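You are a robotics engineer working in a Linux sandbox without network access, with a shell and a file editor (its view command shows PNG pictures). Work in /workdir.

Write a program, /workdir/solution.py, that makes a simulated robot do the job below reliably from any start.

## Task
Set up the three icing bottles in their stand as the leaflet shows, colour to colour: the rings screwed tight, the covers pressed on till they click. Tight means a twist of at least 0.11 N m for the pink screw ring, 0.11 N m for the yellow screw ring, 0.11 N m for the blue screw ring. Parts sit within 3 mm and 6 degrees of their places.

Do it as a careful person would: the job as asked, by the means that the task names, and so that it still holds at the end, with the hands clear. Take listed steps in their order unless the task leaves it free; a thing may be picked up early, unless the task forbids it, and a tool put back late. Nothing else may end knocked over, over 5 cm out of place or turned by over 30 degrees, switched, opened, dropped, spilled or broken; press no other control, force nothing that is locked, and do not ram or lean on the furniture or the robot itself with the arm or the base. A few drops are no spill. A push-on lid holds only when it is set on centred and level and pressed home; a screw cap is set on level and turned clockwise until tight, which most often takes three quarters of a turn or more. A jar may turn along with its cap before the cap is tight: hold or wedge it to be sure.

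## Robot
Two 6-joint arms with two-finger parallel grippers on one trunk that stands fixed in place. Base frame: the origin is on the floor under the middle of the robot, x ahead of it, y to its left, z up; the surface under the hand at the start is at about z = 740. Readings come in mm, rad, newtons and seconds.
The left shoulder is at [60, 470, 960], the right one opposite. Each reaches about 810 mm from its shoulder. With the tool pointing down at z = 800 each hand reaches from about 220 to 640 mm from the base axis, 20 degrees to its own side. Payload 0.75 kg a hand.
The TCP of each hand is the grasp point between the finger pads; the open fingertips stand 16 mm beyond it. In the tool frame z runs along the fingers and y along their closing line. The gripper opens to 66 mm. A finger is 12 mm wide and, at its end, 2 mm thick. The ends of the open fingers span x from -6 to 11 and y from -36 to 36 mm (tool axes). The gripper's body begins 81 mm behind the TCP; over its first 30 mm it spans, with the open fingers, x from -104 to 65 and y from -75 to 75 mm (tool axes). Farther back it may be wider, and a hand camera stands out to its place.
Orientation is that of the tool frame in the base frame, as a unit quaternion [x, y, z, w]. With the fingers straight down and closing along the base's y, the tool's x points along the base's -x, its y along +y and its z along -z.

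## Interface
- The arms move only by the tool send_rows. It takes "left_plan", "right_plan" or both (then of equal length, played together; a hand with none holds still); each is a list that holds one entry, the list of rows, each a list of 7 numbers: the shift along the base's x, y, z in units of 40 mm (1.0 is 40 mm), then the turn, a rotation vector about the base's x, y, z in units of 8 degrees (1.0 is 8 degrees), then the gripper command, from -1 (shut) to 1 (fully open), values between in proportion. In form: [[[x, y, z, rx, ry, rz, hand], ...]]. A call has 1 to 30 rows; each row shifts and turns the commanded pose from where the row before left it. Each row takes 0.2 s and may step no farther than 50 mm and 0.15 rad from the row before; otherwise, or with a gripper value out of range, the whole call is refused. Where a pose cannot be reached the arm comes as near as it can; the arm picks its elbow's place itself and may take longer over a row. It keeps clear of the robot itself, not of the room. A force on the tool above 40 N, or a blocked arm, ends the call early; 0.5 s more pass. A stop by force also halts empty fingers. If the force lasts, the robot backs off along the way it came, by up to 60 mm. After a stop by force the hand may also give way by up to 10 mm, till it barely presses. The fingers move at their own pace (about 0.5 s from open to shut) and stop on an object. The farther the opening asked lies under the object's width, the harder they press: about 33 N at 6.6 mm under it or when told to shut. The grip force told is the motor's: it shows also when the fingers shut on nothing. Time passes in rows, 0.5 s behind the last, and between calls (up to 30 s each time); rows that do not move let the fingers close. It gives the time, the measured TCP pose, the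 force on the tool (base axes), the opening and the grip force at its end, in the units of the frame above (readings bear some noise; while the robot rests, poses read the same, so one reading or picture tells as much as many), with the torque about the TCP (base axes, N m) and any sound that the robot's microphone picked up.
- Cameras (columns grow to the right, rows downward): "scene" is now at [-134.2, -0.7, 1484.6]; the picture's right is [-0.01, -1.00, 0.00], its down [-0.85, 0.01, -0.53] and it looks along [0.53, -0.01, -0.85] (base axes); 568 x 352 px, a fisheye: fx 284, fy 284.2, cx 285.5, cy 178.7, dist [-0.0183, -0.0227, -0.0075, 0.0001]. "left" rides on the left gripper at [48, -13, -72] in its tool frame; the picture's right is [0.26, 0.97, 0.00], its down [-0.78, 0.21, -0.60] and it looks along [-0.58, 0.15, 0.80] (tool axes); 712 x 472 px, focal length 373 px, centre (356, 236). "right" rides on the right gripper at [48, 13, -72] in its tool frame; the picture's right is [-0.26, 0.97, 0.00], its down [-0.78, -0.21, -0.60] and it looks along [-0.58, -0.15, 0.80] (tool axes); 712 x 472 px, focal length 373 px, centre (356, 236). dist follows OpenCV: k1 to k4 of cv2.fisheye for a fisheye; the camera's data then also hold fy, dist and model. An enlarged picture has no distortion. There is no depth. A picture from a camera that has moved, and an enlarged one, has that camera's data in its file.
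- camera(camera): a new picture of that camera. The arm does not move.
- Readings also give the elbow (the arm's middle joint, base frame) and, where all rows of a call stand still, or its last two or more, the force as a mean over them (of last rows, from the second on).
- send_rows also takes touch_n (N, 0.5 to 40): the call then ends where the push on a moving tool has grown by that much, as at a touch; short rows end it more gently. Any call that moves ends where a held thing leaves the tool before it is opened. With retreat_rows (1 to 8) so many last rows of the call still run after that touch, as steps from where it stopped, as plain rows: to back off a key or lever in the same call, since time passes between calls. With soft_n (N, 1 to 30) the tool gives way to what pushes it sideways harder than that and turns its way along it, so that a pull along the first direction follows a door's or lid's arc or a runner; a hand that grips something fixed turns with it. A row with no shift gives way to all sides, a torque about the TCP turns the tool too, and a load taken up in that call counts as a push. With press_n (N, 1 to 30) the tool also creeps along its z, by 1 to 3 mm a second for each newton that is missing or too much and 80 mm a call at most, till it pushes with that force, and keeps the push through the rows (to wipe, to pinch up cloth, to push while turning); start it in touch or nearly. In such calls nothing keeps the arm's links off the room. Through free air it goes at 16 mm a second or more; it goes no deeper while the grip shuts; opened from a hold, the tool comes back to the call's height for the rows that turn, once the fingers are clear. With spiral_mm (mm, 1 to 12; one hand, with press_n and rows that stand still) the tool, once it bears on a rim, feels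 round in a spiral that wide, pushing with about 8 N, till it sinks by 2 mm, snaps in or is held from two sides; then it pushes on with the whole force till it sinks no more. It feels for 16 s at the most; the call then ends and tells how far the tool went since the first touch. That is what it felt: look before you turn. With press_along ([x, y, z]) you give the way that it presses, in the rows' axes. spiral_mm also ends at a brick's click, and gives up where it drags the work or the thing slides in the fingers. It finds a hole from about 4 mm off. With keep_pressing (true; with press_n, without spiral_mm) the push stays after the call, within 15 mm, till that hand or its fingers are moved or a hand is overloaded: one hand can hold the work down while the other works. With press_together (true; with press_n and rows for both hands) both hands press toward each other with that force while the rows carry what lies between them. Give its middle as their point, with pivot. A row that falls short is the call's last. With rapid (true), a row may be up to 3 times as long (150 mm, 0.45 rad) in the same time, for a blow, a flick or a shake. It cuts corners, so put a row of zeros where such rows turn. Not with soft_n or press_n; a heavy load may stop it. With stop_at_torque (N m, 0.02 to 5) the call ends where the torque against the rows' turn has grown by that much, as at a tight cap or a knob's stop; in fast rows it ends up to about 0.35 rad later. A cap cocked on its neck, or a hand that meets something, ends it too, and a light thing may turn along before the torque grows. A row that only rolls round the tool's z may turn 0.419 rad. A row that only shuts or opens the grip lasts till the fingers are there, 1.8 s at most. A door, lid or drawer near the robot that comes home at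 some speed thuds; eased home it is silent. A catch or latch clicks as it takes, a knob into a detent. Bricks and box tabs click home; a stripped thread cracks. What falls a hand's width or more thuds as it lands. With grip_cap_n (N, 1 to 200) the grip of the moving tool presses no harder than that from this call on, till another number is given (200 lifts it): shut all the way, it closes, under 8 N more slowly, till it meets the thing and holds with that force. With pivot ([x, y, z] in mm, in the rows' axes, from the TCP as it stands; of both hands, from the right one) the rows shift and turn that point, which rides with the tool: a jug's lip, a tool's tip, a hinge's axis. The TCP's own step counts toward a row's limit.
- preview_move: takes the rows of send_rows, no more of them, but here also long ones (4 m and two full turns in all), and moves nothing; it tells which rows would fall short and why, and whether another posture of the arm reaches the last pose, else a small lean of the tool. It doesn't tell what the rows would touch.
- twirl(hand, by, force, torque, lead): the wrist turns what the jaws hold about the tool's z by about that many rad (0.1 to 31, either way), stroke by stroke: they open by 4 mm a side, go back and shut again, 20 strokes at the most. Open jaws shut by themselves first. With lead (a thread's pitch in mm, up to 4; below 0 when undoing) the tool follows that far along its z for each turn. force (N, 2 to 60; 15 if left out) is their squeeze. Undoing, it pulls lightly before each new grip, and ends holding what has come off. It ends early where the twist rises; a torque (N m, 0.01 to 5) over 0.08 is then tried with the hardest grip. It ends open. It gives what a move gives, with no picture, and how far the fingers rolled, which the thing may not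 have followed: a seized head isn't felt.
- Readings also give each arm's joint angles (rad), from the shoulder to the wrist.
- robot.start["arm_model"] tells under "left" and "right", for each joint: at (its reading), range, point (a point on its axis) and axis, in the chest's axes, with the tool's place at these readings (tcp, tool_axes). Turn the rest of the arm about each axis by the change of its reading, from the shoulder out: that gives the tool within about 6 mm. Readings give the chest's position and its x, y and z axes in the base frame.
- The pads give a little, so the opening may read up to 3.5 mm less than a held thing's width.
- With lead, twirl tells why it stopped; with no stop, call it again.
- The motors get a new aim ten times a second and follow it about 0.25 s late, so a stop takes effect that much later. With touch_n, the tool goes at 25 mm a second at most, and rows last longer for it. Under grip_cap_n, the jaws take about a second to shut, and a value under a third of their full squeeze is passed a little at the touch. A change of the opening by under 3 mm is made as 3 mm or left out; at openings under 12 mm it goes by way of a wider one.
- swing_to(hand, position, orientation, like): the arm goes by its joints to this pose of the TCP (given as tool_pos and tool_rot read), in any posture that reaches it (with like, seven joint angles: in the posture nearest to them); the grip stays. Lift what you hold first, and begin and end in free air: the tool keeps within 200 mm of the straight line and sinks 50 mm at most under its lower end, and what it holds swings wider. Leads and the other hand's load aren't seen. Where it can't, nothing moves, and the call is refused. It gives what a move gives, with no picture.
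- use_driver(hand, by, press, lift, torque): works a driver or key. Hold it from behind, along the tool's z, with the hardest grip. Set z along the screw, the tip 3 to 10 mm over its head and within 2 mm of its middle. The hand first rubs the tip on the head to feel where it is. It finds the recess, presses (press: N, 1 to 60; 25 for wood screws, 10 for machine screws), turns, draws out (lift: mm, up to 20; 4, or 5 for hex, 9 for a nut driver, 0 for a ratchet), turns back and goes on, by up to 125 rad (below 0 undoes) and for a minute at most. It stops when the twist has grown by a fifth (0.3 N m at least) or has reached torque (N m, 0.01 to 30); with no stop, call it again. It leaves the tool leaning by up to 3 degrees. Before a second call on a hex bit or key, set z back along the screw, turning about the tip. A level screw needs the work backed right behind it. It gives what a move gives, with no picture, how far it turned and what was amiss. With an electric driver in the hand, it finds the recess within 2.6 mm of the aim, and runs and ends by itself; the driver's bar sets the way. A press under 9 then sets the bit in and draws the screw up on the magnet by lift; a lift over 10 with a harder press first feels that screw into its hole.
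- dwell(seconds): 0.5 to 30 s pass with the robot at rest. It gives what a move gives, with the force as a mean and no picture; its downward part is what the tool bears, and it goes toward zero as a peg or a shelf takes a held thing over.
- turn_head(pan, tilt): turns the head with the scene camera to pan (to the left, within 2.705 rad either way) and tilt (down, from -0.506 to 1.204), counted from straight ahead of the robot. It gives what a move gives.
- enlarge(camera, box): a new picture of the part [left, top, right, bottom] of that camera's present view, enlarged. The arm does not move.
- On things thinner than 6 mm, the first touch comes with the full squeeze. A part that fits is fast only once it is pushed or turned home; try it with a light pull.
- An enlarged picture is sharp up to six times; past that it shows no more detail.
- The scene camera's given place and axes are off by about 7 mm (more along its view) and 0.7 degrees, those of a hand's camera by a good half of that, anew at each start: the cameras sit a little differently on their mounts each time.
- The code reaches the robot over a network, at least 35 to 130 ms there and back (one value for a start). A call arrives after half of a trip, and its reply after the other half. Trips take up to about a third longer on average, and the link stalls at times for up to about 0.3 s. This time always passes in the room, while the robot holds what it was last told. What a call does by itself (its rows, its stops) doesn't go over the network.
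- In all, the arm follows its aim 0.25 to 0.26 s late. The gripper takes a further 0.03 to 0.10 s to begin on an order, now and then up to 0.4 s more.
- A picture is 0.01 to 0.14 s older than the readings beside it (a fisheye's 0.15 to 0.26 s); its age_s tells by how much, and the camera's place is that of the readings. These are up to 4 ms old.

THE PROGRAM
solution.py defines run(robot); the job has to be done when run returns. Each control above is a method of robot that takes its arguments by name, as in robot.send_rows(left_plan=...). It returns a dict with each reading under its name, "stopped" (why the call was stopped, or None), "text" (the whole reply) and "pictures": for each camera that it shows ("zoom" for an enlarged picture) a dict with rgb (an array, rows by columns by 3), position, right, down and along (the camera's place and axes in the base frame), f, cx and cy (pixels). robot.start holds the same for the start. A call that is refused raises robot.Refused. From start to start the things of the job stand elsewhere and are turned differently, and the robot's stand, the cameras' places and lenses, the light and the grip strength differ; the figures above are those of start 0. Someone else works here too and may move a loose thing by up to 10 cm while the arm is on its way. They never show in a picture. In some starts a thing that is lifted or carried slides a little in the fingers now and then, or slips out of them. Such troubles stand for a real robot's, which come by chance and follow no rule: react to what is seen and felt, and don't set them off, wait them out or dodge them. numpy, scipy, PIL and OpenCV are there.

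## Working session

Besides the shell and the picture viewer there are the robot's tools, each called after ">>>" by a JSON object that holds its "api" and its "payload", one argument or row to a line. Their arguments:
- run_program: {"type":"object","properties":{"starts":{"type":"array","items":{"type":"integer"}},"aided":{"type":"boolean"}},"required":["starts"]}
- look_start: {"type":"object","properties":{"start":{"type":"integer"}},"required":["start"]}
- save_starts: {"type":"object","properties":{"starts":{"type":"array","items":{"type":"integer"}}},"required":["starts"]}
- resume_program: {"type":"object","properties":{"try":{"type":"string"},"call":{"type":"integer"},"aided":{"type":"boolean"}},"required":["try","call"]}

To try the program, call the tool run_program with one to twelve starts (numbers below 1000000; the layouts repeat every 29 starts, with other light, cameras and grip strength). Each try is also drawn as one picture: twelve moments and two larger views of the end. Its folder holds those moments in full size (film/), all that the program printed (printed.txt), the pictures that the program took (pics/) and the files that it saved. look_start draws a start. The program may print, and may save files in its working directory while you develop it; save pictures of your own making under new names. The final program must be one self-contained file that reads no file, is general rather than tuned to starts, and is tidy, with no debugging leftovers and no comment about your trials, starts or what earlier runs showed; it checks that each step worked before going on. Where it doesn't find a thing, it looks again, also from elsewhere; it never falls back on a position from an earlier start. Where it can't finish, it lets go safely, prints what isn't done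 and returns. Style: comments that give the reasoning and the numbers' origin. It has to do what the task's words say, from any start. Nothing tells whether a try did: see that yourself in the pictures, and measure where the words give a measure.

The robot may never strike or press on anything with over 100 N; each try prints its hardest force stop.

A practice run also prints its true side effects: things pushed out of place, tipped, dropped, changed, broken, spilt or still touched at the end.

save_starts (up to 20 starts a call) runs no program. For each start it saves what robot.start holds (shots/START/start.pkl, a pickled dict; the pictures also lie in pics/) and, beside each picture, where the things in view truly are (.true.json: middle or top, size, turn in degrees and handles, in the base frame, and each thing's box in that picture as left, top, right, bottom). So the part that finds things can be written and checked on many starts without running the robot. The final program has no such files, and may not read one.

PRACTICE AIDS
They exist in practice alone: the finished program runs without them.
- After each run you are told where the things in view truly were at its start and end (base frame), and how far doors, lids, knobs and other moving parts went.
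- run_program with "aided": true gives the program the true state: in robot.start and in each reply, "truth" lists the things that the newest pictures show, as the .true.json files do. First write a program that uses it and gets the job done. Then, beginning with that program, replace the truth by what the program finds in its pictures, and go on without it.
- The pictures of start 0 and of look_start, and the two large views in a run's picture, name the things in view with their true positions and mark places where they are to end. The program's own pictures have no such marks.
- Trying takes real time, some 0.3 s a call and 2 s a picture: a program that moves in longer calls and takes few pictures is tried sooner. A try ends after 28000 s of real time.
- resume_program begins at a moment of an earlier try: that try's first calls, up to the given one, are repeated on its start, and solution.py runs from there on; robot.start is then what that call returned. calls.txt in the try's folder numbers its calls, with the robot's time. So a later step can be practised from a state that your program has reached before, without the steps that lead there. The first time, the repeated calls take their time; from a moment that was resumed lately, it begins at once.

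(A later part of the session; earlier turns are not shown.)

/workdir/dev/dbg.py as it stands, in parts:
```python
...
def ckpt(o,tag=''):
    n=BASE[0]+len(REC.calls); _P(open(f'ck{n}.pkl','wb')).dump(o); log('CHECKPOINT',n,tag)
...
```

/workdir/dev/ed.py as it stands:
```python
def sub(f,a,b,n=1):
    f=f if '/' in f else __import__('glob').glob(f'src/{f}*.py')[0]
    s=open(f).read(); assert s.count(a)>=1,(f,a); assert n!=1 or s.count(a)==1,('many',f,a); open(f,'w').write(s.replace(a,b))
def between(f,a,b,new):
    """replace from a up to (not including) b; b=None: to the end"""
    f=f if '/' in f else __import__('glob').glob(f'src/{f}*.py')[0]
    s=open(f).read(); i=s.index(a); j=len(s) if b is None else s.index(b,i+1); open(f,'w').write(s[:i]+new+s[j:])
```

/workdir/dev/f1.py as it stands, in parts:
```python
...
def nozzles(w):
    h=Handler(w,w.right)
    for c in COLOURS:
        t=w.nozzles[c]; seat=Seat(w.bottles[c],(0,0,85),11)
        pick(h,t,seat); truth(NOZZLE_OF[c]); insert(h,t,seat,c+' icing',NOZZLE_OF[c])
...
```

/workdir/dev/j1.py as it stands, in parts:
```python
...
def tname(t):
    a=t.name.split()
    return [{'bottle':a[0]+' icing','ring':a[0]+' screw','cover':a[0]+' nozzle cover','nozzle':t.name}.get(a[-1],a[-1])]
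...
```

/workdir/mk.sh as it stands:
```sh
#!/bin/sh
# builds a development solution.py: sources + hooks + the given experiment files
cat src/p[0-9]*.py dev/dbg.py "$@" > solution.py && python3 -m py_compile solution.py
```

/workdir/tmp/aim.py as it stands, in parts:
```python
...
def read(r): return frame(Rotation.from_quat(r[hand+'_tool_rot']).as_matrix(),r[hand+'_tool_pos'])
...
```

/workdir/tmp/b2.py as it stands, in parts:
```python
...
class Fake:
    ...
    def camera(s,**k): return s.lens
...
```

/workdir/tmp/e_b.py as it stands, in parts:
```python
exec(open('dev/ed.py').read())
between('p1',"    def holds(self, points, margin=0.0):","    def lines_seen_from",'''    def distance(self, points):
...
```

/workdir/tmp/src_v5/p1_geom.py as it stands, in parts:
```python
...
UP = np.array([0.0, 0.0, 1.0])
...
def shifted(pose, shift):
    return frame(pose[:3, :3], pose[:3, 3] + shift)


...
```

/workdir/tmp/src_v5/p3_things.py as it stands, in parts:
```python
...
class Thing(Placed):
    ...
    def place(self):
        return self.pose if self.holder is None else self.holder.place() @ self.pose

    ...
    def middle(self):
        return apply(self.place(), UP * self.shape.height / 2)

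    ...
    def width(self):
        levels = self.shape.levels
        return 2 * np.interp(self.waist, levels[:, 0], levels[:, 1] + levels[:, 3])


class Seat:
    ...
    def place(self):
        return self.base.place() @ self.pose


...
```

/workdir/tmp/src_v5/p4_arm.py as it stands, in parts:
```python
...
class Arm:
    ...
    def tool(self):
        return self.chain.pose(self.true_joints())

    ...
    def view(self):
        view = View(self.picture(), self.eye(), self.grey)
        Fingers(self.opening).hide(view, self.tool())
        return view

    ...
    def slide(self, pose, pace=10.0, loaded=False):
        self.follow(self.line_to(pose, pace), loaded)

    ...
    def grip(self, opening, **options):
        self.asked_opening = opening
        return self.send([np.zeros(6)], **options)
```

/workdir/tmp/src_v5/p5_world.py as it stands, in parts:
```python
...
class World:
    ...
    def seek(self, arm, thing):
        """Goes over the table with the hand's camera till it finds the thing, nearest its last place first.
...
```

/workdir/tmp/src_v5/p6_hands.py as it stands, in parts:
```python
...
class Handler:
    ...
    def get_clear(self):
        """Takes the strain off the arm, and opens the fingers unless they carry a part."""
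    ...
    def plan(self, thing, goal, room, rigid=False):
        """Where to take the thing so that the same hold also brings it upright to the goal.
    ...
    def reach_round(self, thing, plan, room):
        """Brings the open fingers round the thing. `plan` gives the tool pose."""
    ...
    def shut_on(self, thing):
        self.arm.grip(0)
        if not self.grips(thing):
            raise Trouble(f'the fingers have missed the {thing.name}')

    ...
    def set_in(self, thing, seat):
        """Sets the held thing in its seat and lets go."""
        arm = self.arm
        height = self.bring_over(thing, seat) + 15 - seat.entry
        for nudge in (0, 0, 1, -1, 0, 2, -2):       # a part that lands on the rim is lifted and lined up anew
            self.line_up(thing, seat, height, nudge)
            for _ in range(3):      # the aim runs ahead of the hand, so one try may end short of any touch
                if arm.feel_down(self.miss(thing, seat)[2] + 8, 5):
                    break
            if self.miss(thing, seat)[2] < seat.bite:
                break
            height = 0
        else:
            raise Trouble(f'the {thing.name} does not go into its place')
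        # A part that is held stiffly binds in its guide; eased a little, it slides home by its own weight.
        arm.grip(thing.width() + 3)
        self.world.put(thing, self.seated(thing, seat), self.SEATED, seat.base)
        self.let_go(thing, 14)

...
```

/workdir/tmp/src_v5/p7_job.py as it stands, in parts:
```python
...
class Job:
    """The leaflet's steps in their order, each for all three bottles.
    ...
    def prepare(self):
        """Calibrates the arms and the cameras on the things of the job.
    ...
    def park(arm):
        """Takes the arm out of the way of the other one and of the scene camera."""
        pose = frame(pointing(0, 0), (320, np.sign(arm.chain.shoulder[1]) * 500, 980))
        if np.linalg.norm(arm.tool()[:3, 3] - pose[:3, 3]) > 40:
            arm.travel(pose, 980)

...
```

```bash
cd /workdir && python3 - <<'E'
exec(open('dev/ed.py').read())
sub('p6',"for nudge in (0, 0, 1, -1, 0, 2, -2):       # a part","for nudge in (0, -0.5, -1, 0.5, 1, -2, 2):      # a part")
E
cat > dev/t2.py <<'E'
# lets every part fall out of the fingers, and logs how it lands
def main(robot):
    job=Job(robot); job.prepare(); w=job.world; left,right=job.hands
    high=robot.start['left_tool_pos'][2]%2>1; rng=np.random.default_rng(int(robot.start['left_tool_pos'][0]*10)); out=[]
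    for hand,things in ((left,w.couplers+list(w.bottles.values())),(right,[*w.nozzles.values(),*w.rings.values(),*w.covers.values()])):
        arm=hand.arm
        for t in things:
            try:
                w.seek(arm,t); hand.reach_round(t,lambda:hand.plan(t,t.place(),20),20); hand.shut_on(t); p=t.middle()
                h=rng.uniform(60,130) if high else rng.uniform(15,35)
                arm.slide(shifted(arm.tool(),UP*12),3); arm.slide(shifted(arm.tool(),UP*(h-12)),8); arm.grip(t.width()+3); arm.grip(t.width()+14)
                arm.slide(shifted(arm.tool(),UP*(140-h)),10)
                r=robot.camera(camera='scene'); c=[q for q in r['truth'] if tname(t)[0] in q['name'] and 'tilt' in q]
                q=min(c,key=lambda q:np.linalg.norm(np.array(q['centre'])-p)) if c else None
                if q is None:
                    r=robot.camera(camera=arm.hand); c=[q for q in r['truth'] if tname(t)[0] in q['name'] and 'tilt' in q]; q=min(c,key=lambda q:np.linalg.norm(np.array(q['centre'])-p)) if c else None
                out.append('%s h%.0f: %s'%(t.name.split()[-1],h,'?' if q is None else 'tilt %s d%.0f z%.0f'%(q['tilt'],np.linalg.norm((np.array(q['centre'])-p)[:2]),q['centre'][2]-p[2])))
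            except Trouble as e: out.append(t.name+' T'); hand.get_clear()
        job.park(arm)
    ckpt(job,'end'); w.head.view(w.AREA); print('; '.join(out))
E
./mk.sh dev/t2.py
```

```text
(no output)
```

>>> {"api": "run_program", "payload": {
  "starts": [0,1,2,3],
  "aided": true
}}

```text
start 0: the program ran to its end; ended at 133 s after 77 calls; force stops 0; side effects: none; picture: runs/038_start0/film.png
truly, at the start (base frame, mm): bottle stand middle [525.0, 107.0, 760.0], turned -98.0 degrees; pink icing bottle middle [605.0, 407.0, 795.0], turned -96.0 degrees; white coupler middle [497.0, 488.0, 759.0], turned -96.0 degrees; silver nozzle middle [473.0, -243.0, 771.0], turned -90.0 degrees; yellow icing bottle middle [598.0, 338.0, 795.0], turned -96.0 degrees; white coupler middle [490.0, 419.0, 759.0], turned -96.0 degrees; gold nozzle middle [473.0, -103.0, 771.0], turned -90.0 degrees; blue icing bottle middle [611.0, 477.0, 795.0], turned -96.0 degrees; white coupler middle [483.0, 349.0, 759.0], turned -96.0 degrees; black nozzle middle [473.0, -173.0, 771.0], turned -90.0 degrees; pink screw ring middle [548.0, -103.0, 767.0], turned 90.0 degrees; pink nozzle cover middle [623.0, -173.0, 772.0], turned 90.0 degrees; yellow screw ring middle [548.0, -173.0, 767.0], turned 90.0 degrees; yellow nozzle cover middle [623.0, -243.0, 772.0], turned 90.0 degrees; blue screw ring middle [548.0, -243.0, 767.0], turned 90.0 degrees; blue nozzle cover middle [623.0, -103.0, 772.0], turned 90.0 degrees
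truly, at the end (base frame, mm): bottle stand middle [525.0, 107.0, 760.0], turned -98.0 degrees; pink icing bottle middle [605.0, 407.0, 795.0], turned -96.0 degrees; white coupler middle [497.0, 488.0, 759.0], turned -94.0 degrees; silver nozzle middle [473.0, -243.0, 771.0], turned -90.0 degrees; yellow icing bottle middle [598.0, 338.0, 795.0], turned -96.0 degrees; white coupler middle [490.0, 419.0, 759.0], turned -96.0 degrees; blue icing bottle middle [611.0, 477.0, 795.0], turned -96.0 degrees; pink screw ring middle [548.0, -103.0, 767.0], turned 90.0 degrees; pink nozzle cover middle [623.0, -173.0, 772.0], turned 90.0 degrees; yellow screw ring middle [548.0, -173.0, 767.0], turned 90.0 degrees; yellow nozzle cover middle [623.0, -243.0, 772.0], turned 90.0 degrees; blue screw ring middle [548.0, -243.0, 767.0], turned 90.0 degrees; blue nozzle cover middle [623.0, -103.0, 772.0], turned 90.0 degrees; bottle board middle [550.0, 413.0, 747.0], turned -96.0 degrees; red tea towel middle [567.0, 646.0, 763.0], its own corners [[450.0, 716.0, 775.0], [475.0, 564.0, 793.0], [669.0, 574.0, 779.0], [686.0, 711.0, 756.0]], 21% lying open; blue washing tub middle [568.0, 642.0, 772.0], turned -90.0 degrees
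EXC NameError("name 'tname' is not defined")

start 1: the program ran to its end; ended at 131 s after 78 calls; force stops 0; side effects: none; picture: runs/038_start1/film.png
truly, at the start (base frame, mm): bottle stand middle [523.0, 115.0, 760.0], turned -92.0 degrees; pink icing bottle middle [630.0, 423.0, 795.0], turned -83.0 degrees; silver nozzle middle [473.0, -243.0, 771.0], turned -90.0 degrees; yellow icing bottle middle [639.0, 353.0, 795.0], turned -83.0 degrees; gold nozzle middle [473.0, -103.0, 771.0], turned -90.0 degrees; blue icing bottle middle [621.0, 492.0, 795.0], turned -83.0 degrees; black nozzle middle [473.0, -173.0, 771.0], turned -90.0 degrees; pink screw ring middle [548.0, -103.0, 767.0], turned 90.0 degrees; pink nozzle cover middle [623.0, -173.0, 772.0], turned 90.0 degrees; yellow screw ring middle [548.0, -173.0, 767.0], turned 90.0 degrees; yellow nozzle cover middle [623.0, -243.0, 772.0], turned 90.0 degrees; blue screw ring middle [548.0, -243.0, 767.0], turned 90.0 degrees; blue nozzle cover middle [623.0, -103.0, 772.0], turned 90.0 degrees; nozzle board middle [548.0, -173.0, 747.0], turned -90.0 degrees
truly, at the end (base frame, mm): bottle stand middle [523.0, 115.0, 760.0], turned -92.0 degrees; pink icing bottle middle [630.0, 423.0, 795.0], turned -83.0 degrees; white coupler middle [507.0, 478.0, 759.0], turned -83.0 degrees; silver nozzle middle [473.0, -243.0, 771.0], turned -90.0 degrees; yellow icing bottle middle [639.0, 353.0, 795.0], turned -83.0 degrees; white coupler middle [516.0, 408.0, 759.0], turned -83.0 degrees; blue icing bottle middle [621.0, 492.0, 795.0], turned -83.0 degrees; white coupler middle [525.0, 339.0, 759.0], turned -83.0 degrees; pink screw ring middle [548.0, -103.0, 767.0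], turned 90.0 degrees; pink nozzle cover middle [623.0, -173.0, 772.0], turned 90.0 degrees; yellow screw ring middle [548.0, -173.0, 767.0], turned 90.0 degrees; yellow nozzle cover middle [623.0, -243.0, 772.0], turned 90.0 degrees; blue screw ring middle [548.0, -243.0, 767.0], turned 90.0 degrees; blue nozzle cover middle [623.0, -103.0, 772.0], turned 90.0 degrees; bottle board middle [576.0, 416.0, 747.0], turned -83.0 degrees; red tea towel middle [567.0, 646.0, 763.0], its own corners [[450.0, 716.0, 775.0], [475.0, 564.0, 793.0], [669.0, 574.0, 779.0], [686.0, 711.0, 756.0]], 21% lying open
EXC NameError("name 'tname' is not defined")

start 2: the program ran to its end; ended at 126 s after 75 calls; force stops 0; side effects: none; picture: runs/038_start2/film.png
truly, at the start (base frame, mm): bottle stand middle [511.0, 111.0, 760.0], turned -95.0 degrees; pink icing bottle middle [640.0, 413.0, 795.0], turned -93.0 degrees; silver nozzle middle [473.0, -243.0, 771.0], turned -90.0 degrees; yellow icing bottle middle [637.0, 343.0, 795.0], turned -93.0 degrees; gold nozzle middle [473.0, -103.0, 771.0], turned -90.0 degrees; blue icing bottle middle [644.0, 483.0, 795.0], turned -93.0 degrees; black nozzle middle [473.0, -173.0, 771.0], turned -90.0 degrees; pink screw ring middle [548.0, -103.0, 767.0], turned 90.0 degrees; pink nozzle cover middle [623.0, -173.0, 772.0], turned 90.0 degrees; yellow screw ring middle [548.0, -173.0, 767.0], turned 90.0 degrees; yellow nozzle cover middle [623.0, -243.0, 772.0], turned 90.0 degrees; blue screw ring middle [548.0, -243.0, 767.0], turned 90.0 degrees; blue nozzle cover middle [623.0, -103.0, 772.0], turned 90.0 degrees; nozzle board middle [548.0, -173.0, 747.0], turned -90.0 degrees
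truly, at the end (base frame, mm): bottle stand middle [511.0, 111.0, 760.0], turned -95.0 degrees; pink icing bottle middle [640.0, 413.0, 795.0], turned -93.0 degrees; white coupler middle [529.0, 488.0, 759.0], turned -94.0 degrees; silver nozzle middle [473.0, -243.0, 771.0], turned -90.0 degrees; yellow icing bottle middle [637.0, 343.0, 795.0], turned -93.0 degrees; white coupler middle [525.0, 418.0, 759.0], turned -93.0 degrees; blue icing bottle middle [644.0, 483.0, 795.0], turned -93.0 degrees; pink screw ring middle [548.0, -103.0, 767.0], turned 90.0 degrees; pink nozzle cover middle [623.0, -173.0, 772.0], turned 90.0 degrees; yellow screw ring middle [548.0, -173.0, 767.0], turned 90.0 degrees; yellow nozzle cover middle [623.0, -243.0, 772.0], turned 90.0 degrees; blue screw ring middle [548.0, -243.0, 767.0], turned 90.0 degrees; blue nozzle cover middle [623.0, -103.0, 772.0], turned 90.0 degrees; bottle board middle [585.0, 415.0, 747.0], turned -93.0 degrees; red tea towel middle [567.0, 646.0, 763.0], its own corners [[450.0, 716.0, 775.0], [475.0, 564.0, 793.0], [669.0, 574.0, 779.0], [686.0, 711.0, 756.0]], 21% lying open; blue washing tub middle [568.0, 642.0, 772.0], turned -90.0 degrees
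EXC NameError("name 'tname' is not defined")

start 3: the program ran to its end; ended at 131 s after 76 calls; force stops 0; side effects: none; picture: runs/038_start3/film.png
truly, at the start (base frame, mm): bottle stand middle [520.0, 110.0, 760.0], turned -66.0 degrees; pink icing bottle middle [610.0, 408.0, 795.0], turned -97.0 degrees; silver nozzle middle [473.0, -243.0, 771.0], turned -90.0 degrees; yellow icing bottle middle [601.0, 339.0, 795.0], turned -97.0 degrees; gold nozzle middle [473.0, -103.0, 771.0], turned -90.0 degrees; blue icing bottle middle [619.0, 478.0, 795.0], turned -97.0 degrees; black nozzle middle [473.0, -173.0, 771.0], turned -90.0 degrees; pink screw ring middle [548.0, -103.0, 767.0], turned 90.0 degrees; pink nozzle cover middle [623.0, -173.0, 772.0], turned 90.0 degrees; yellow screw ring middle [548.0, -173.0, 767.0], turned 90.0 degrees; yellow nozzle cover middle [623.0, -243.0, 772.0], turned 90.0 degrees; blue screw ring middle [548.0, -243.0, 767.0], turned 90.0 degrees; blue nozzle cover middle [623.0, -103.0, 772.0], turned 90.0 degrees; nozzle board middle [548.0, -173.0, 747.0], turned -90.0 degrees
truly, at the end (base frame, mm): bottle stand middle [520.0, 110.0, 760.0], turned -66.0 degrees; pink icing bottle middle [610.0, 408.0, 795.0], turned -98.0 degrees; white coupler middle [505.0, 493.0, 759.0], turned -97.0 degrees; silver nozzle middle [473.0, -243.0, 771.0], turned -90.0 degrees; yellow icing bottle middle [601.0, 339.0, 795.0], turned -97.0 degrees; white coupler middle [496.0, 424.0, 759.0], turned -97.0 degrees; blue icing bottle middle [619.0, 478.0, 795.0], turned -98.0 degrees; white coupler middle [487.0, 354.0, 759.0], turned -97.0 degrees; pink screw ring middle [548.0, -103.0, 767.0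], turned 90.0 degrees; pink nozzle cover middle [623.0, -173.0, 772.0], turned 90.0 degrees; yellow screw ring middle [548.0, -173.0, 767.0], turned 90.0 degrees; yellow nozzle cover middle [623.0, -243.0, 772.0], turned 90.0 degrees; blue screw ring middle [548.0, -243.0, 767.0], turned 90.0 degrees; blue nozzle cover middle [623.0, -103.0, 772.0], turned 90.0 degrees; bottle board middle [556.0, 415.0, 747.0], turned -98.0 degrees; red tea towel middle [567.0, 646.0, 763.0], its own corners [[450.0, 716.0, 775.0], [475.0, 564.0, 793.0], [669.0, 574.0, 779.0], [686.0, 711.0, 756.0]], 21% lying open
EXC NameError("name 'tname' is not defined")
```

```bash
cd /workdir && ls && cat final.sh && cat mk.sh && wc -l src/*.py
```

```text
__pycache__
dev
final.sh
mk.sh
pics
runs
shots
solution.py
src
start0
tmp
#!/bin/sh
# builds the final solution.py from the sources alone
cat src/p[0-9]*.py | python3 -c "
import re,sys; sys.stdout.write(re.sub(r'\n{4,}','\n\n\n',sys.stdin.read()))" > solution.py && python3 -m py_compile solution.py
#!/bin/sh
# builds a development solution.py: sources + hooks + the given experiment files
cat src/p[0-9]*.py dev/dbg.py "$@" > solution.py && python3 -m py_compile solution.py
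  179 src/p1_geom.py
  232 src/p2_view.py
  178 src/p3_things.py
  377 src/p4_arm.py
  323 src/p5_world.py
  378 src/p6_hands.py
  204 src/p7_job.py
 1871 total
```

```bash
cd /workdir && ./final.sh && sed -n 1,420p solution.py
```

```text
"""Sets up the three icing bottles in their stand, as the leaflet shows.

Each bottle goes into the pocket of its colour and gets a coupler, its nozzle, its ring and
its cover. The parts fit within about a millimetre, while the arm's readings are off by
several. So every part is matched to the pictures by its outline, and one Kalman filter
carries the places of the parts together with the errors of the joints and the cameras.
A held part and its seat show in the same hand picture, which cancels what error is left.

Lengths are in mm, angles in rad and forces in N.
"""
import itertools

import cv2
import numpy as np
from scipy.spatial.transform import Rotation

UP = np.array([0.0, 0.0, 1.0])
TABLE = 740.0       # mm, the height of the table as the task gives it


# ---------------------------------------------------------------- frames
# A pose is a 4 x 4 matrix in mm. A "step" is six numbers: a shift, then a
# rotation vector about the pose's own origin.

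def frame(rotation=None, position=(0, 0, 0)):
    pose = np.eye(4)
    pose[:3, :3] = np.eye(3) if rotation is None else rotation
    pose[:3, 3] = position
    return pose


def turn(vector):
    return cv2.Rodrigues(np.asarray(vector, float))[0]


def turn_vector(rotation):
    return Rotation.from_matrix(rotation).as_rotvec()


def upright(position, yaw=0.0):
    return frame(turn(UP * yaw), position)


def yaw_of(pose):
    return np.arctan2(pose[1, 0], pose[0, 0])


def lean_of(pose):
    return np.arccos(np.clip(pose[2, 2], -1, 1))


def wrap(angle, period=2 * np.pi):
    return (angle + period / 2) % period - period / 2


def inverse(pose):
    return frame(pose[:3, :3].T, -pose[:3, :3].T @ pose[:3, 3])


def apply(pose, points):
    return np.asarray(points, float) @ pose[:3, :3].T + pose[:3, 3]


def stepped(pose, step):
    return frame(turn(step[3:]) @ pose[:3, :3], pose[:3, 3] + step[:3])


def shifted(pose, shift):
    return frame(pose[:3, :3], pose[:3, 3] + shift)


def step_between(start, end):
    return np.r_[end[:3, 3] - start[:3, 3], turn_vector(end[:3, :3] @ start[:3, :3].T)]


def carry(origin, point):
    """The matrix that restates a step about the origin as a step about the point."""
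    matrix = np.eye(6)
    matrix[:3, 3:] = np.cross(np.eye(3), np.asarray(point) - origin).T
    return matrix


def both(rotation):
    """The matrix that turns both halves of a step."""
    return np.kron(np.eye(2), rotation)


def variances(spread):
    return np.diag(np.square(np.asarray(spread, float)))


def unit(vectors):
    return vectors / np.maximum(np.linalg.norm(vectors, axis=-1, keepdims=True), 1e-9)


# ---------------------------------------------------------------- shapes

class Shape:
    """A solid stacked from level sections, and the lines that it shows.

    A level is (z, radius) for a circle, or (z, radius, half_x, half_y) for a
    rectangle grown by that radius. `creases` numbers the levels whose rim
    shows even inside the outline; `marks` are further lines on level faces,
    each (x, y, *level).
    """
    CORNERS = 48

    def __init__(self, levels, creases=(), marks=(), spacing=1.5):
        self.levels = np.array([tuple(level) + (0,) * (4 - len(level)) for level in levels], float)
        self.height = self.levels[-1, 0]
        self.radius = np.max(self.levels[:, 1] + np.hypot(self.levels[:, 2], self.levels[:, 3]))
        self.mesh = np.array([self.section(*level) for level in self.levels])
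        ahead = np.roll(self.mesh, -1, axis=1)
        walls = unit(np.cross(ahead[:-1] - self.mesh[:-1] + ahead[1:] - self.mesh[1:],
                              self.mesh[1:] - self.mesh[:-1] + ahead[1:] - ahead[:-1]))
        flat = np.tile(UP, (self.CORNERS, 1))
        faces = np.concatenate([[-flat], walls, [flat]])
        edges = []      # start, end, the normals of the two faces that meet there, always shown
        for i, ring in enumerate(self.mesh):
            convex = np.all(faces[i + 1][:, 2] >= faces[i][:, 2] - 1e-6)
            if convex or i in creases:
                edges.append((ring, ahead[i], faces[i], faces[i + 1], i in creases))
        for i, wall in enumerate(walls):
            edges.append((self.mesh[i], self.mesh[i + 1], wall, np.roll(wall, 1, axis=0), False))
        for x, y, *level in marks:
            ring = self.section(*level) + (x, y, 0)
            edges.append((ring, np.roll(ring, -1, axis=0), flat, flat, True))
        rows = []
        for starts, ends, first, second, shown in edges:
            for a, b, n1, n2 in zip(starts, ends, first, second):
                length = np.linalg.norm(b - a)
                count = max(1, round(length / spacing))
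                for k in range(count if length > 0.3 else 0):
                    rows.append(np.r_[a + (b - a) * (k + 0.5) / count, (b - a) / length, n1, n2,
                                      shown, length / count])
        rows = np.array(rows)
        self.points, self.tangents, self.first, self.second = np.split(rows[:, :12], 4, axis=1)
        self.shown, self.lengths = rows[:, 12] > 0, rows[:, 13]
        self.marked = np.all(self.first == self.second, axis=1) & self.shown

    def section(self, z, radius, half_x=0.0, half_y=0.0):
        angle = (np.arange(self.CORNERS) + 0.5) * 2 * np.pi / self.CORNERS
        cos, sin = np.cos(angle), np.sin(angle)
        return np.c_[half_x * np.sign(cos) + radius * cos, half_y * np.sign(sin) + radius * sin,
                     np.full(self.CORNERS, z)]

    def distance(self, points):
        """About how far outside the solid each point (own frame) lies; below zero inside."""
        z = points[..., 2]
        radius, half_x, half_y = (np.interp(z, self.levels[:, 0], self.levels[:, k]) for k in (1, 2, 3))
        x, y = np.abs(points[..., 0]) - half_x, np.abs(points[..., 1]) - half_y
        out = np.hypot(np.maximum(x, 0), np.maximum(y, 0)) + np.minimum(np.maximum(x, y), 0) - radius
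        return np.maximum(out, np.maximum(-z, z - self.height))

    def lines_seen_from(self, eye):
        """The samples on the outline and on open creases, for an eye in the own frame."""
        sight = eye - self.points
        first = np.einsum('ij,ij->i', sight, self.first) > 0
        second = np.einsum('ij,ij->i', sight, self.second) > 0
        index = np.flatnonzero((first != second) | (self.shown & first))
        reach = np.geomspace(0.6, self.height + self.radius, 24)
        rays = self.points[index, None] + unit(sight[index])[:, None] * reach[:, None]
        rays[..., 2] += 1.5 * self.marked[index, None]      # a mark may lie a little sunk
        return index[self.distance(rays).min(axis=1) > -0.12]

    def face_seen_from(self, eye):
        """Points on the side that faces an eye (own frame), well inside the outline."""
        if self.height < self.radius / 2:       # a flat thing shows its top
            rim = self.points[(self.points[:, 2] > self.height - 0.01) & ~self.marked]
            return rim[::1 + len(rim) // 40] * (0.88, 0.88, 1)
        towards = np.arctan2(eye[1], eye[0])
        points = []
        for z in np.linspace(0.15, 0.8, 5) * self.height:
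            ring = self.section(z, *(np.interp(z, self.levels[:, 0], self.levels[:, k]) for k in (1, 2, 3)))
            for aside in (-0.6, 0, 0.6):
                way = np.array([np.cos(towards + aside), np.sin(towards + aside), 0])
                points.append(UP * z + 0.85 * np.max(ring @ way) * way)
        return np.array(points)


# ---------------------------------------------------------------- pictures

def given_eye(picture):
    """The camera's pose as the robot tells it: x right, y down, z along the view."""
    axes = np.array([picture['right'], picture['down'], picture['along']]).T
    return frame(Rotation.from_matrix(axes).as_matrix(), picture['position'])


def stitched(zooms, f):
    """Enlargements from one standpoint, joined into one picture of focal length f."""
    axes = given_eye(zooms[0])[:3, :3]
    warps, corners = [], []
    for zoom in zooms:
        lens = np.array([[zoom['f'], 0, zoom['cx'] - 0.5], [0, zoom['f'], zoom['cy'] - 0.5], [0, 0, 1]])
        warps.append(np.diag([f, f, 1.0]) @ axes.T @ given_eye(zoom)[:3, :3] @ np.linalg.inv(lens))
        box = np.array([[0, 0], [1, 0], [0, 1], [1, 1.0]]) * zoom['rgb'].shape[1::-1]
        corners.extend(cv2.perspectiveTransform(box[None], warps[-1])[0])
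    left, top = np.floor(np.min(corners, axis=0))
    width, height = (np.max(corners, axis=0) - (left, top)).astype(int)
    rgb = np.full((height, width, 3), np.median(zooms[0]['rgb']), np.uint8)
    for zoom, warp in zip(zooms, warps):
        cv2.warpPerspective(zoom['rgb'], np.array([[1, 0, -left], [0, 1, -top], [0, 0, 1]]) @ warp,
                            (width, height), rgb, cv2.INTER_LINEAR, cv2.BORDER_TRANSPARENT)
    return dict(zooms[0], rgb=rgb, f=f, cx=0.5 - left, cy=0.5 - top)


def sampled(image, pixels):
    """The image's values at pixels of any array shape."""
    flat = pixels.reshape(-1, 2).astype(np.float32)
    block = np.pad(flat, ((0, -len(flat) % 1024), (0, 0))).reshape(-1, 1024, 2)
    values = cv2.remap(image, block, None, cv2.INTER_LINEAR).reshape((-1,) + image.shape[2:])
    return values[:len(flat)].reshape(pixels.shape[:-1] + image.shape[2:])


class Fit:
    """A shape matched to a picture."""

    def __init__(self, pose, support, length, information):
        self.pose = pose
        self.support = support          # share of the visible lines that lie on an edge
        self.length = length            # mm of line in view
        self.information = information  # inverse covariance of a step, from the picture alone


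class View:
    """One undistorted picture, with the pose of its camera and its colour edges."""

    def __init__(self, picture, eye, grey=None):
        self.rgb = np.ascontiguousarray(picture['rgb'])
        self.size = np.array(self.rgb.shape[1::-1])
        self.f = picture['f']
        self.centre = np.array([picture['cx'], picture['cy']]) - 0.5
        self.eye = eye
        self.grey = grey                                      # how the bare table looks
        self.free = np.ones(self.rgb.shape[:2], np.uint8)     # 0 where fingers hide the view
        # Taken relative to its surroundings, an edge counts the same in any
        # light and colour cast. Changes of colour weigh more than changes of
        # brightness, which shadows also make.
        opponent = np.array([[0.33, 0.33, 0.33], [1.2, -1.2, 0], [0.5, 0.5, -1]], np.float32)
        self.smooth = cv2.GaussianBlur(self.rgb.astype(np.float32), (0, 0), 0.9)
        surroundings = cv2.blur(self.smooth, (25, 25)) + 0.35 * float(np.median(self.rgb[::3, ::3]))
        self.slopes = [cv2.transform(cv2.Scharr(self.smooth, cv2.CV_32F, dx, 1 - dx, scale=1 / 32) / surroundings,
                                     opponent) for dx in (1, 0)]
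        self.grain = max(float(np.median(np.linalg.norm(self.slopes[0][::3, ::3], axis=2))), 0.002)
        self.edge_maps = {}

    def project(self, points):
        local = apply(inverse(self.eye), points)
        return self.centre + self.f * local[..., :2] / np.maximum(local[..., 2:], 1.0)

    def scale_at(self, point):
        """Pixels per mm."""
        return self.f / max(apply(inverse(self.eye), point)[2], 30.0)

    def at_height(self, point, z):
        """The point at this height that shows in the same place."""
        sight = point - self.eye[:3, 3]
        return point + sight * (z - point[2]) / sight[2]

    def is_open(self, pixels):
        """Which pixels lie in the picture and not on a finger."""
        inside = np.all((pixels > 2) & (pixels < self.size - 3), axis=-1)
        at = np.clip(np.rint(pixels), 0, self.size - 1).astype(int)
        return inside & (self.free[at[..., 1], at[..., 0]] > 0)

    def sees(self, points, others=()):
        """Which points show in the picture, given other things as (shape, pose)."""
        eye = self.eye[:3, 3]
        seen = self.is_open(self.project(points)) & ((points - eye) @ self.eye[:3, 2] > 20)
        for shape, pose in others:
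            middle = apply(pose, UP * shape.height / 2)
            size = np.hypot(shape.radius, shape.height / 2) + 1
            ways = unit(eye - points)
            nearest = np.sum((middle - points) * ways, axis=1)
            close = seen & (np.linalg.norm(points + nearest[:, None] * ways - middle, axis=1) < size)
            if close.any():
                reach = np.maximum(nearest[close, None] + np.linspace(-size, size, 48), 1.0)
                rays = apply(inverse(pose), points[close, None] + ways[close, None] * reach[..., None])
                seen[close] = np.all(shape.distance(rays) > np.where(reach > 5, 0.8, -0.1), axis=1)
        return seen

    def lines(self, shape, pose, others=()):
        """The shape's visible line samples: points, pixels, normals in the picture, lengths."""
        index = shape.lines_seen_from(apply(inverse(pose), self.eye[:3, 3]))
        index = index[self.sees(apply(pose, shape.points[index]), others)]
        points = apply(pose, shape.points[index])
        pixels = self.project(points)
        along = self.project(points + 0.05 * shape.tangents[index] @ pose[:3, :3].T) - pixels
        return points, pixels, unit(along)[:, ::-1] * (1, -1), shape.lengths[index]

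    def face(self, shape, pose, others=()):
        points = apply(pose, shape.face_seen_from(apply(inverse(pose), self.eye[:3, 3])))
        return points[self.sees(points, others)]

    def gauge_grey(self):
        """Reads the table's colour off the strip that lies bare between the robot and the things."""
        strip = np.array(list(itertools.product(range(260, 390, 10), range(-300, 400, 20), [TABLE])))
        self.grey = np.median(sampled(self.smooth, self.project(strip[self.sees(strip)])), axis=0)
        return self.grey

    def likeness(self, paint, points):
        """How well the picture's colour at each point matches the paint, from 0 to 1."""
        logs = np.log((sampled(self.smooth, self.project(points)) + 3) / (self.grey + 3))
        colours = logs @ np.array([[1 / 3, 1 / 3, 1 / 3], [1, -1, 0], [0, 1, -1]]).T
        low, high = np.array(paint).T
        outside = np.maximum(np.maximum(low - colours, colours - high), 0) / (0.25, 0.05, 0.07)
        return np.exp(-0.5 * np.sum(outside ** 2, axis=-1))

    def paint_share(self, paint, shape, pose, others=()):
        """How much of the side in view has this paint; a half if the side is hidden."""
        points = self.face(shape, pose, others)
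        return self.likeness(paint, points).mean() if len(points) > 2 else 0.5

    def edge_strength(self, pixels, normals):
        """The colour slope across each line less half that along it, in units of the grain.

        `pixels` holds a row of trial places for each of the normals.
        """
        dx, dy = (sampled(slope, pixels) for slope in self.slopes)
        nx, ny = (normals[:, k, None, None].astype(np.float32) for k in (0, 1))
        across = np.linalg.norm(dx * nx + dy * ny, axis=2)
        along = np.linalg.norm(dx * ny - dy * nx, axis=2)
        return np.maximum(across - 0.5 * along, 0) / self.grain * self.is_open(pixels)

    def edge_near(self, pixels, reach):
        """How clear an edge lies within `reach` pixels of each place, from 0 to 1."""
        if reach not in self.edge_maps:
            square = sum(np.einsum('ijk,ijk->ij', slope, slope) for slope in self.slopes) / self.grain ** 2
            self.edge_maps[reach] = cv2.dilate(square / (square + 50), np.ones((2 * reach + 1,) * 2))
        return sampled(self.edge_maps[reach], pixels)

    def nearest_edges(self, pixels, normals, width):
        """For each line sample: how far along its normal the edge lies, and how clear it is."""
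        offsets = np.linspace(-2.5 * width, 2.5 * width, 31)
        strength = self.edge_strength(pixels[:, None] + normals[:, None] * offsets[:, None], normals)
        before, peak, after = strength[:, :-2], strength[:, 1:-1], strength[:, 2:]
        merit = ((peak >= before) & (peak > after)) * peak / (peak + 8) \
            * np.exp(-0.5 * (offsets[1:-1] / width) ** 2)
        row, best = np.arange(len(pixels)), merit.argmax(axis=1)
        before, peak, after = before[row, best], peak[row, best], after[row, best]
        fine = np.clip(0.5 * (after - before) / np.maximum(2 * peak - before - after, 1e-6), -1, 1)
        clear = peak ** 2 / (peak ** 2 + 9) * (merit[row, best] > 0)
        return offsets[best + 1] + fine * (offsets[1] - offsets[0]), clear

    def pixel_shift(self, points, normals, origin):
        """How far each sample moves along its normal for a step about the origin."""
        local = apply(inverse(self.eye), points)
        depth = local[:, 2:]
        pull = np.c_[normals, -np.sum(normals * local[:, :2], axis=1, keepdims=True) / depth] \
            * self.f / depth @ self.eye[:3, :3].T
        return np.c_[pull, np.cross(points - origin, pull)]

    def candidates(self, shape, paint, pose, reach):
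        """Level shifts of the pose, up to `reach` mm along x and y, with the paint inside and edges around.

        The best come first.
        """
        eye = apply(inverse(pose), self.eye[:3, 3])
        face = apply(pose, shape.face_seen_from(eye))
        outline = apply(pose, shape.points[shape.lines_seen_from(eye)])
        outline = outline[np.linspace(0, len(outline) - 1, 24).astype(int)]
        xs, ys = (np.arange(-r, r + 1, 3.0) for r in np.broadcast_to(reach, 2))
        shifts = np.stack(np.meshgrid(xs, ys, [0.0], indexing='ij'), axis=-1)[:, :, 0]
        middles = face[len(face) // 2] + shifts
        score = self.likeness(paint, middles) * self.is_open(self.project(middles))
        likely = score > 0.05
        places = shifts[likely][:, None]
        if not len(places):
            return []
        slack = int(np.ceil(1.5 * self.scale_at(pose[:3, 3])))
        score[~likely] = 0
        score[likely] = self.likeness(paint, face + places).mean(axis=1) \
            * self.edge_near(self.project(outline + places), slack).mean(axis=1)
        peaks = (score >= cv2.dilate(score, np.ones((5, 5)))) & (score > 0.15)
        return [shifted(pose, shift) for shift in shifts[peaks][np.argsort(-score[peaks])]]

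    def search(self, shape, pose, reach, axes=np.eye(3)[:2], others=()):
        """The pose, shifted up to `reach` mm along two axes, whose lines meet the most edges."""
        points, pixels, normals, lengths = self.lines(shape, pose, others)
        if len(points) < 10:
            return pose
        few = slice(None, None, 1 + len(points) // 130)
        pitch = 1.8 / self.scale_at(points.mean(axis=0))
        ticks = np.linspace(-reach, reach, min(2 * int(reach / pitch) + 3, 61))
        shifts = np.array(list(itertools.product(ticks, ticks))) @ axes
        strength = self.edge_strength(self.project(points[few, None] + shifts), normals[few])
        score = lengths[few] @ (strength ** 2 / (strength ** 2 + 16))
        score *= 1 - 0.1 * np.sum(shifts ** 2, axis=1) / reach ** 2
        return shifted(pose, shifts[score.argmax()])

    def fit(self, shape, pose, covariance, others=(), width=4.0):
        """Draws the shape's lines onto the nearest edges, by a step of about this covariance."""
        prior, stiffness = pose, np.linalg.inv(covariance)
        for width in np.geomspace(width, 1.2, 8):
            points, pixels, normals, lengths = self.lines(shape, pose, others)
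            if len(points) < 8:
                return Fit(pose, 0.0, 0.0, np.zeros((6, 6)))
            miss, clear = self.nearest_edges(pixels, normals, width)
            rows = self.pixel_shift(points, normals, pose[:3, 3])
            away = step_between(pose, prior)
            step = np.zeros(6)
            for _ in range(3):
                # Neighbouring samples err together: about 4 mm of line count
                # as one reading that is good to half a pixel.
                weight = lengths * clear / (1 + ((miss - rows @ step) / (0.6 * width)) ** 2) ** 2
                information = rows.T @ (rows * weight[:, None])
                step = np.linalg.solve(information + stiffness, rows.T @ (weight * miss) + stiffness @ away)
            pose = stepped(pose, step)
        support = lengths @ (clear * (np.abs(miss - rows @ step) < 1.5)) / lengths.sum()
        return Fit(pose, support, lengths.sum(), information)


# ---------------------------------------------------------------- the things of the job
# Sizes are in mm and were measured on enlarged pictures of the parts.


BOARD = TABLE + 14      # the top of the two boards that the parts are laid out on
COLOURS = ('pink', 'yellow', 'blue')
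NOZZLE_OF = {'pink': 'silver', 'yellow': 'gold', 'blue': 'black'}       # the leaflet's step 4
POCKET_X = {'pink': -80.0, 'yellow': 0.0, 'blue': 80.0}     # along the stand, as its dots show
```

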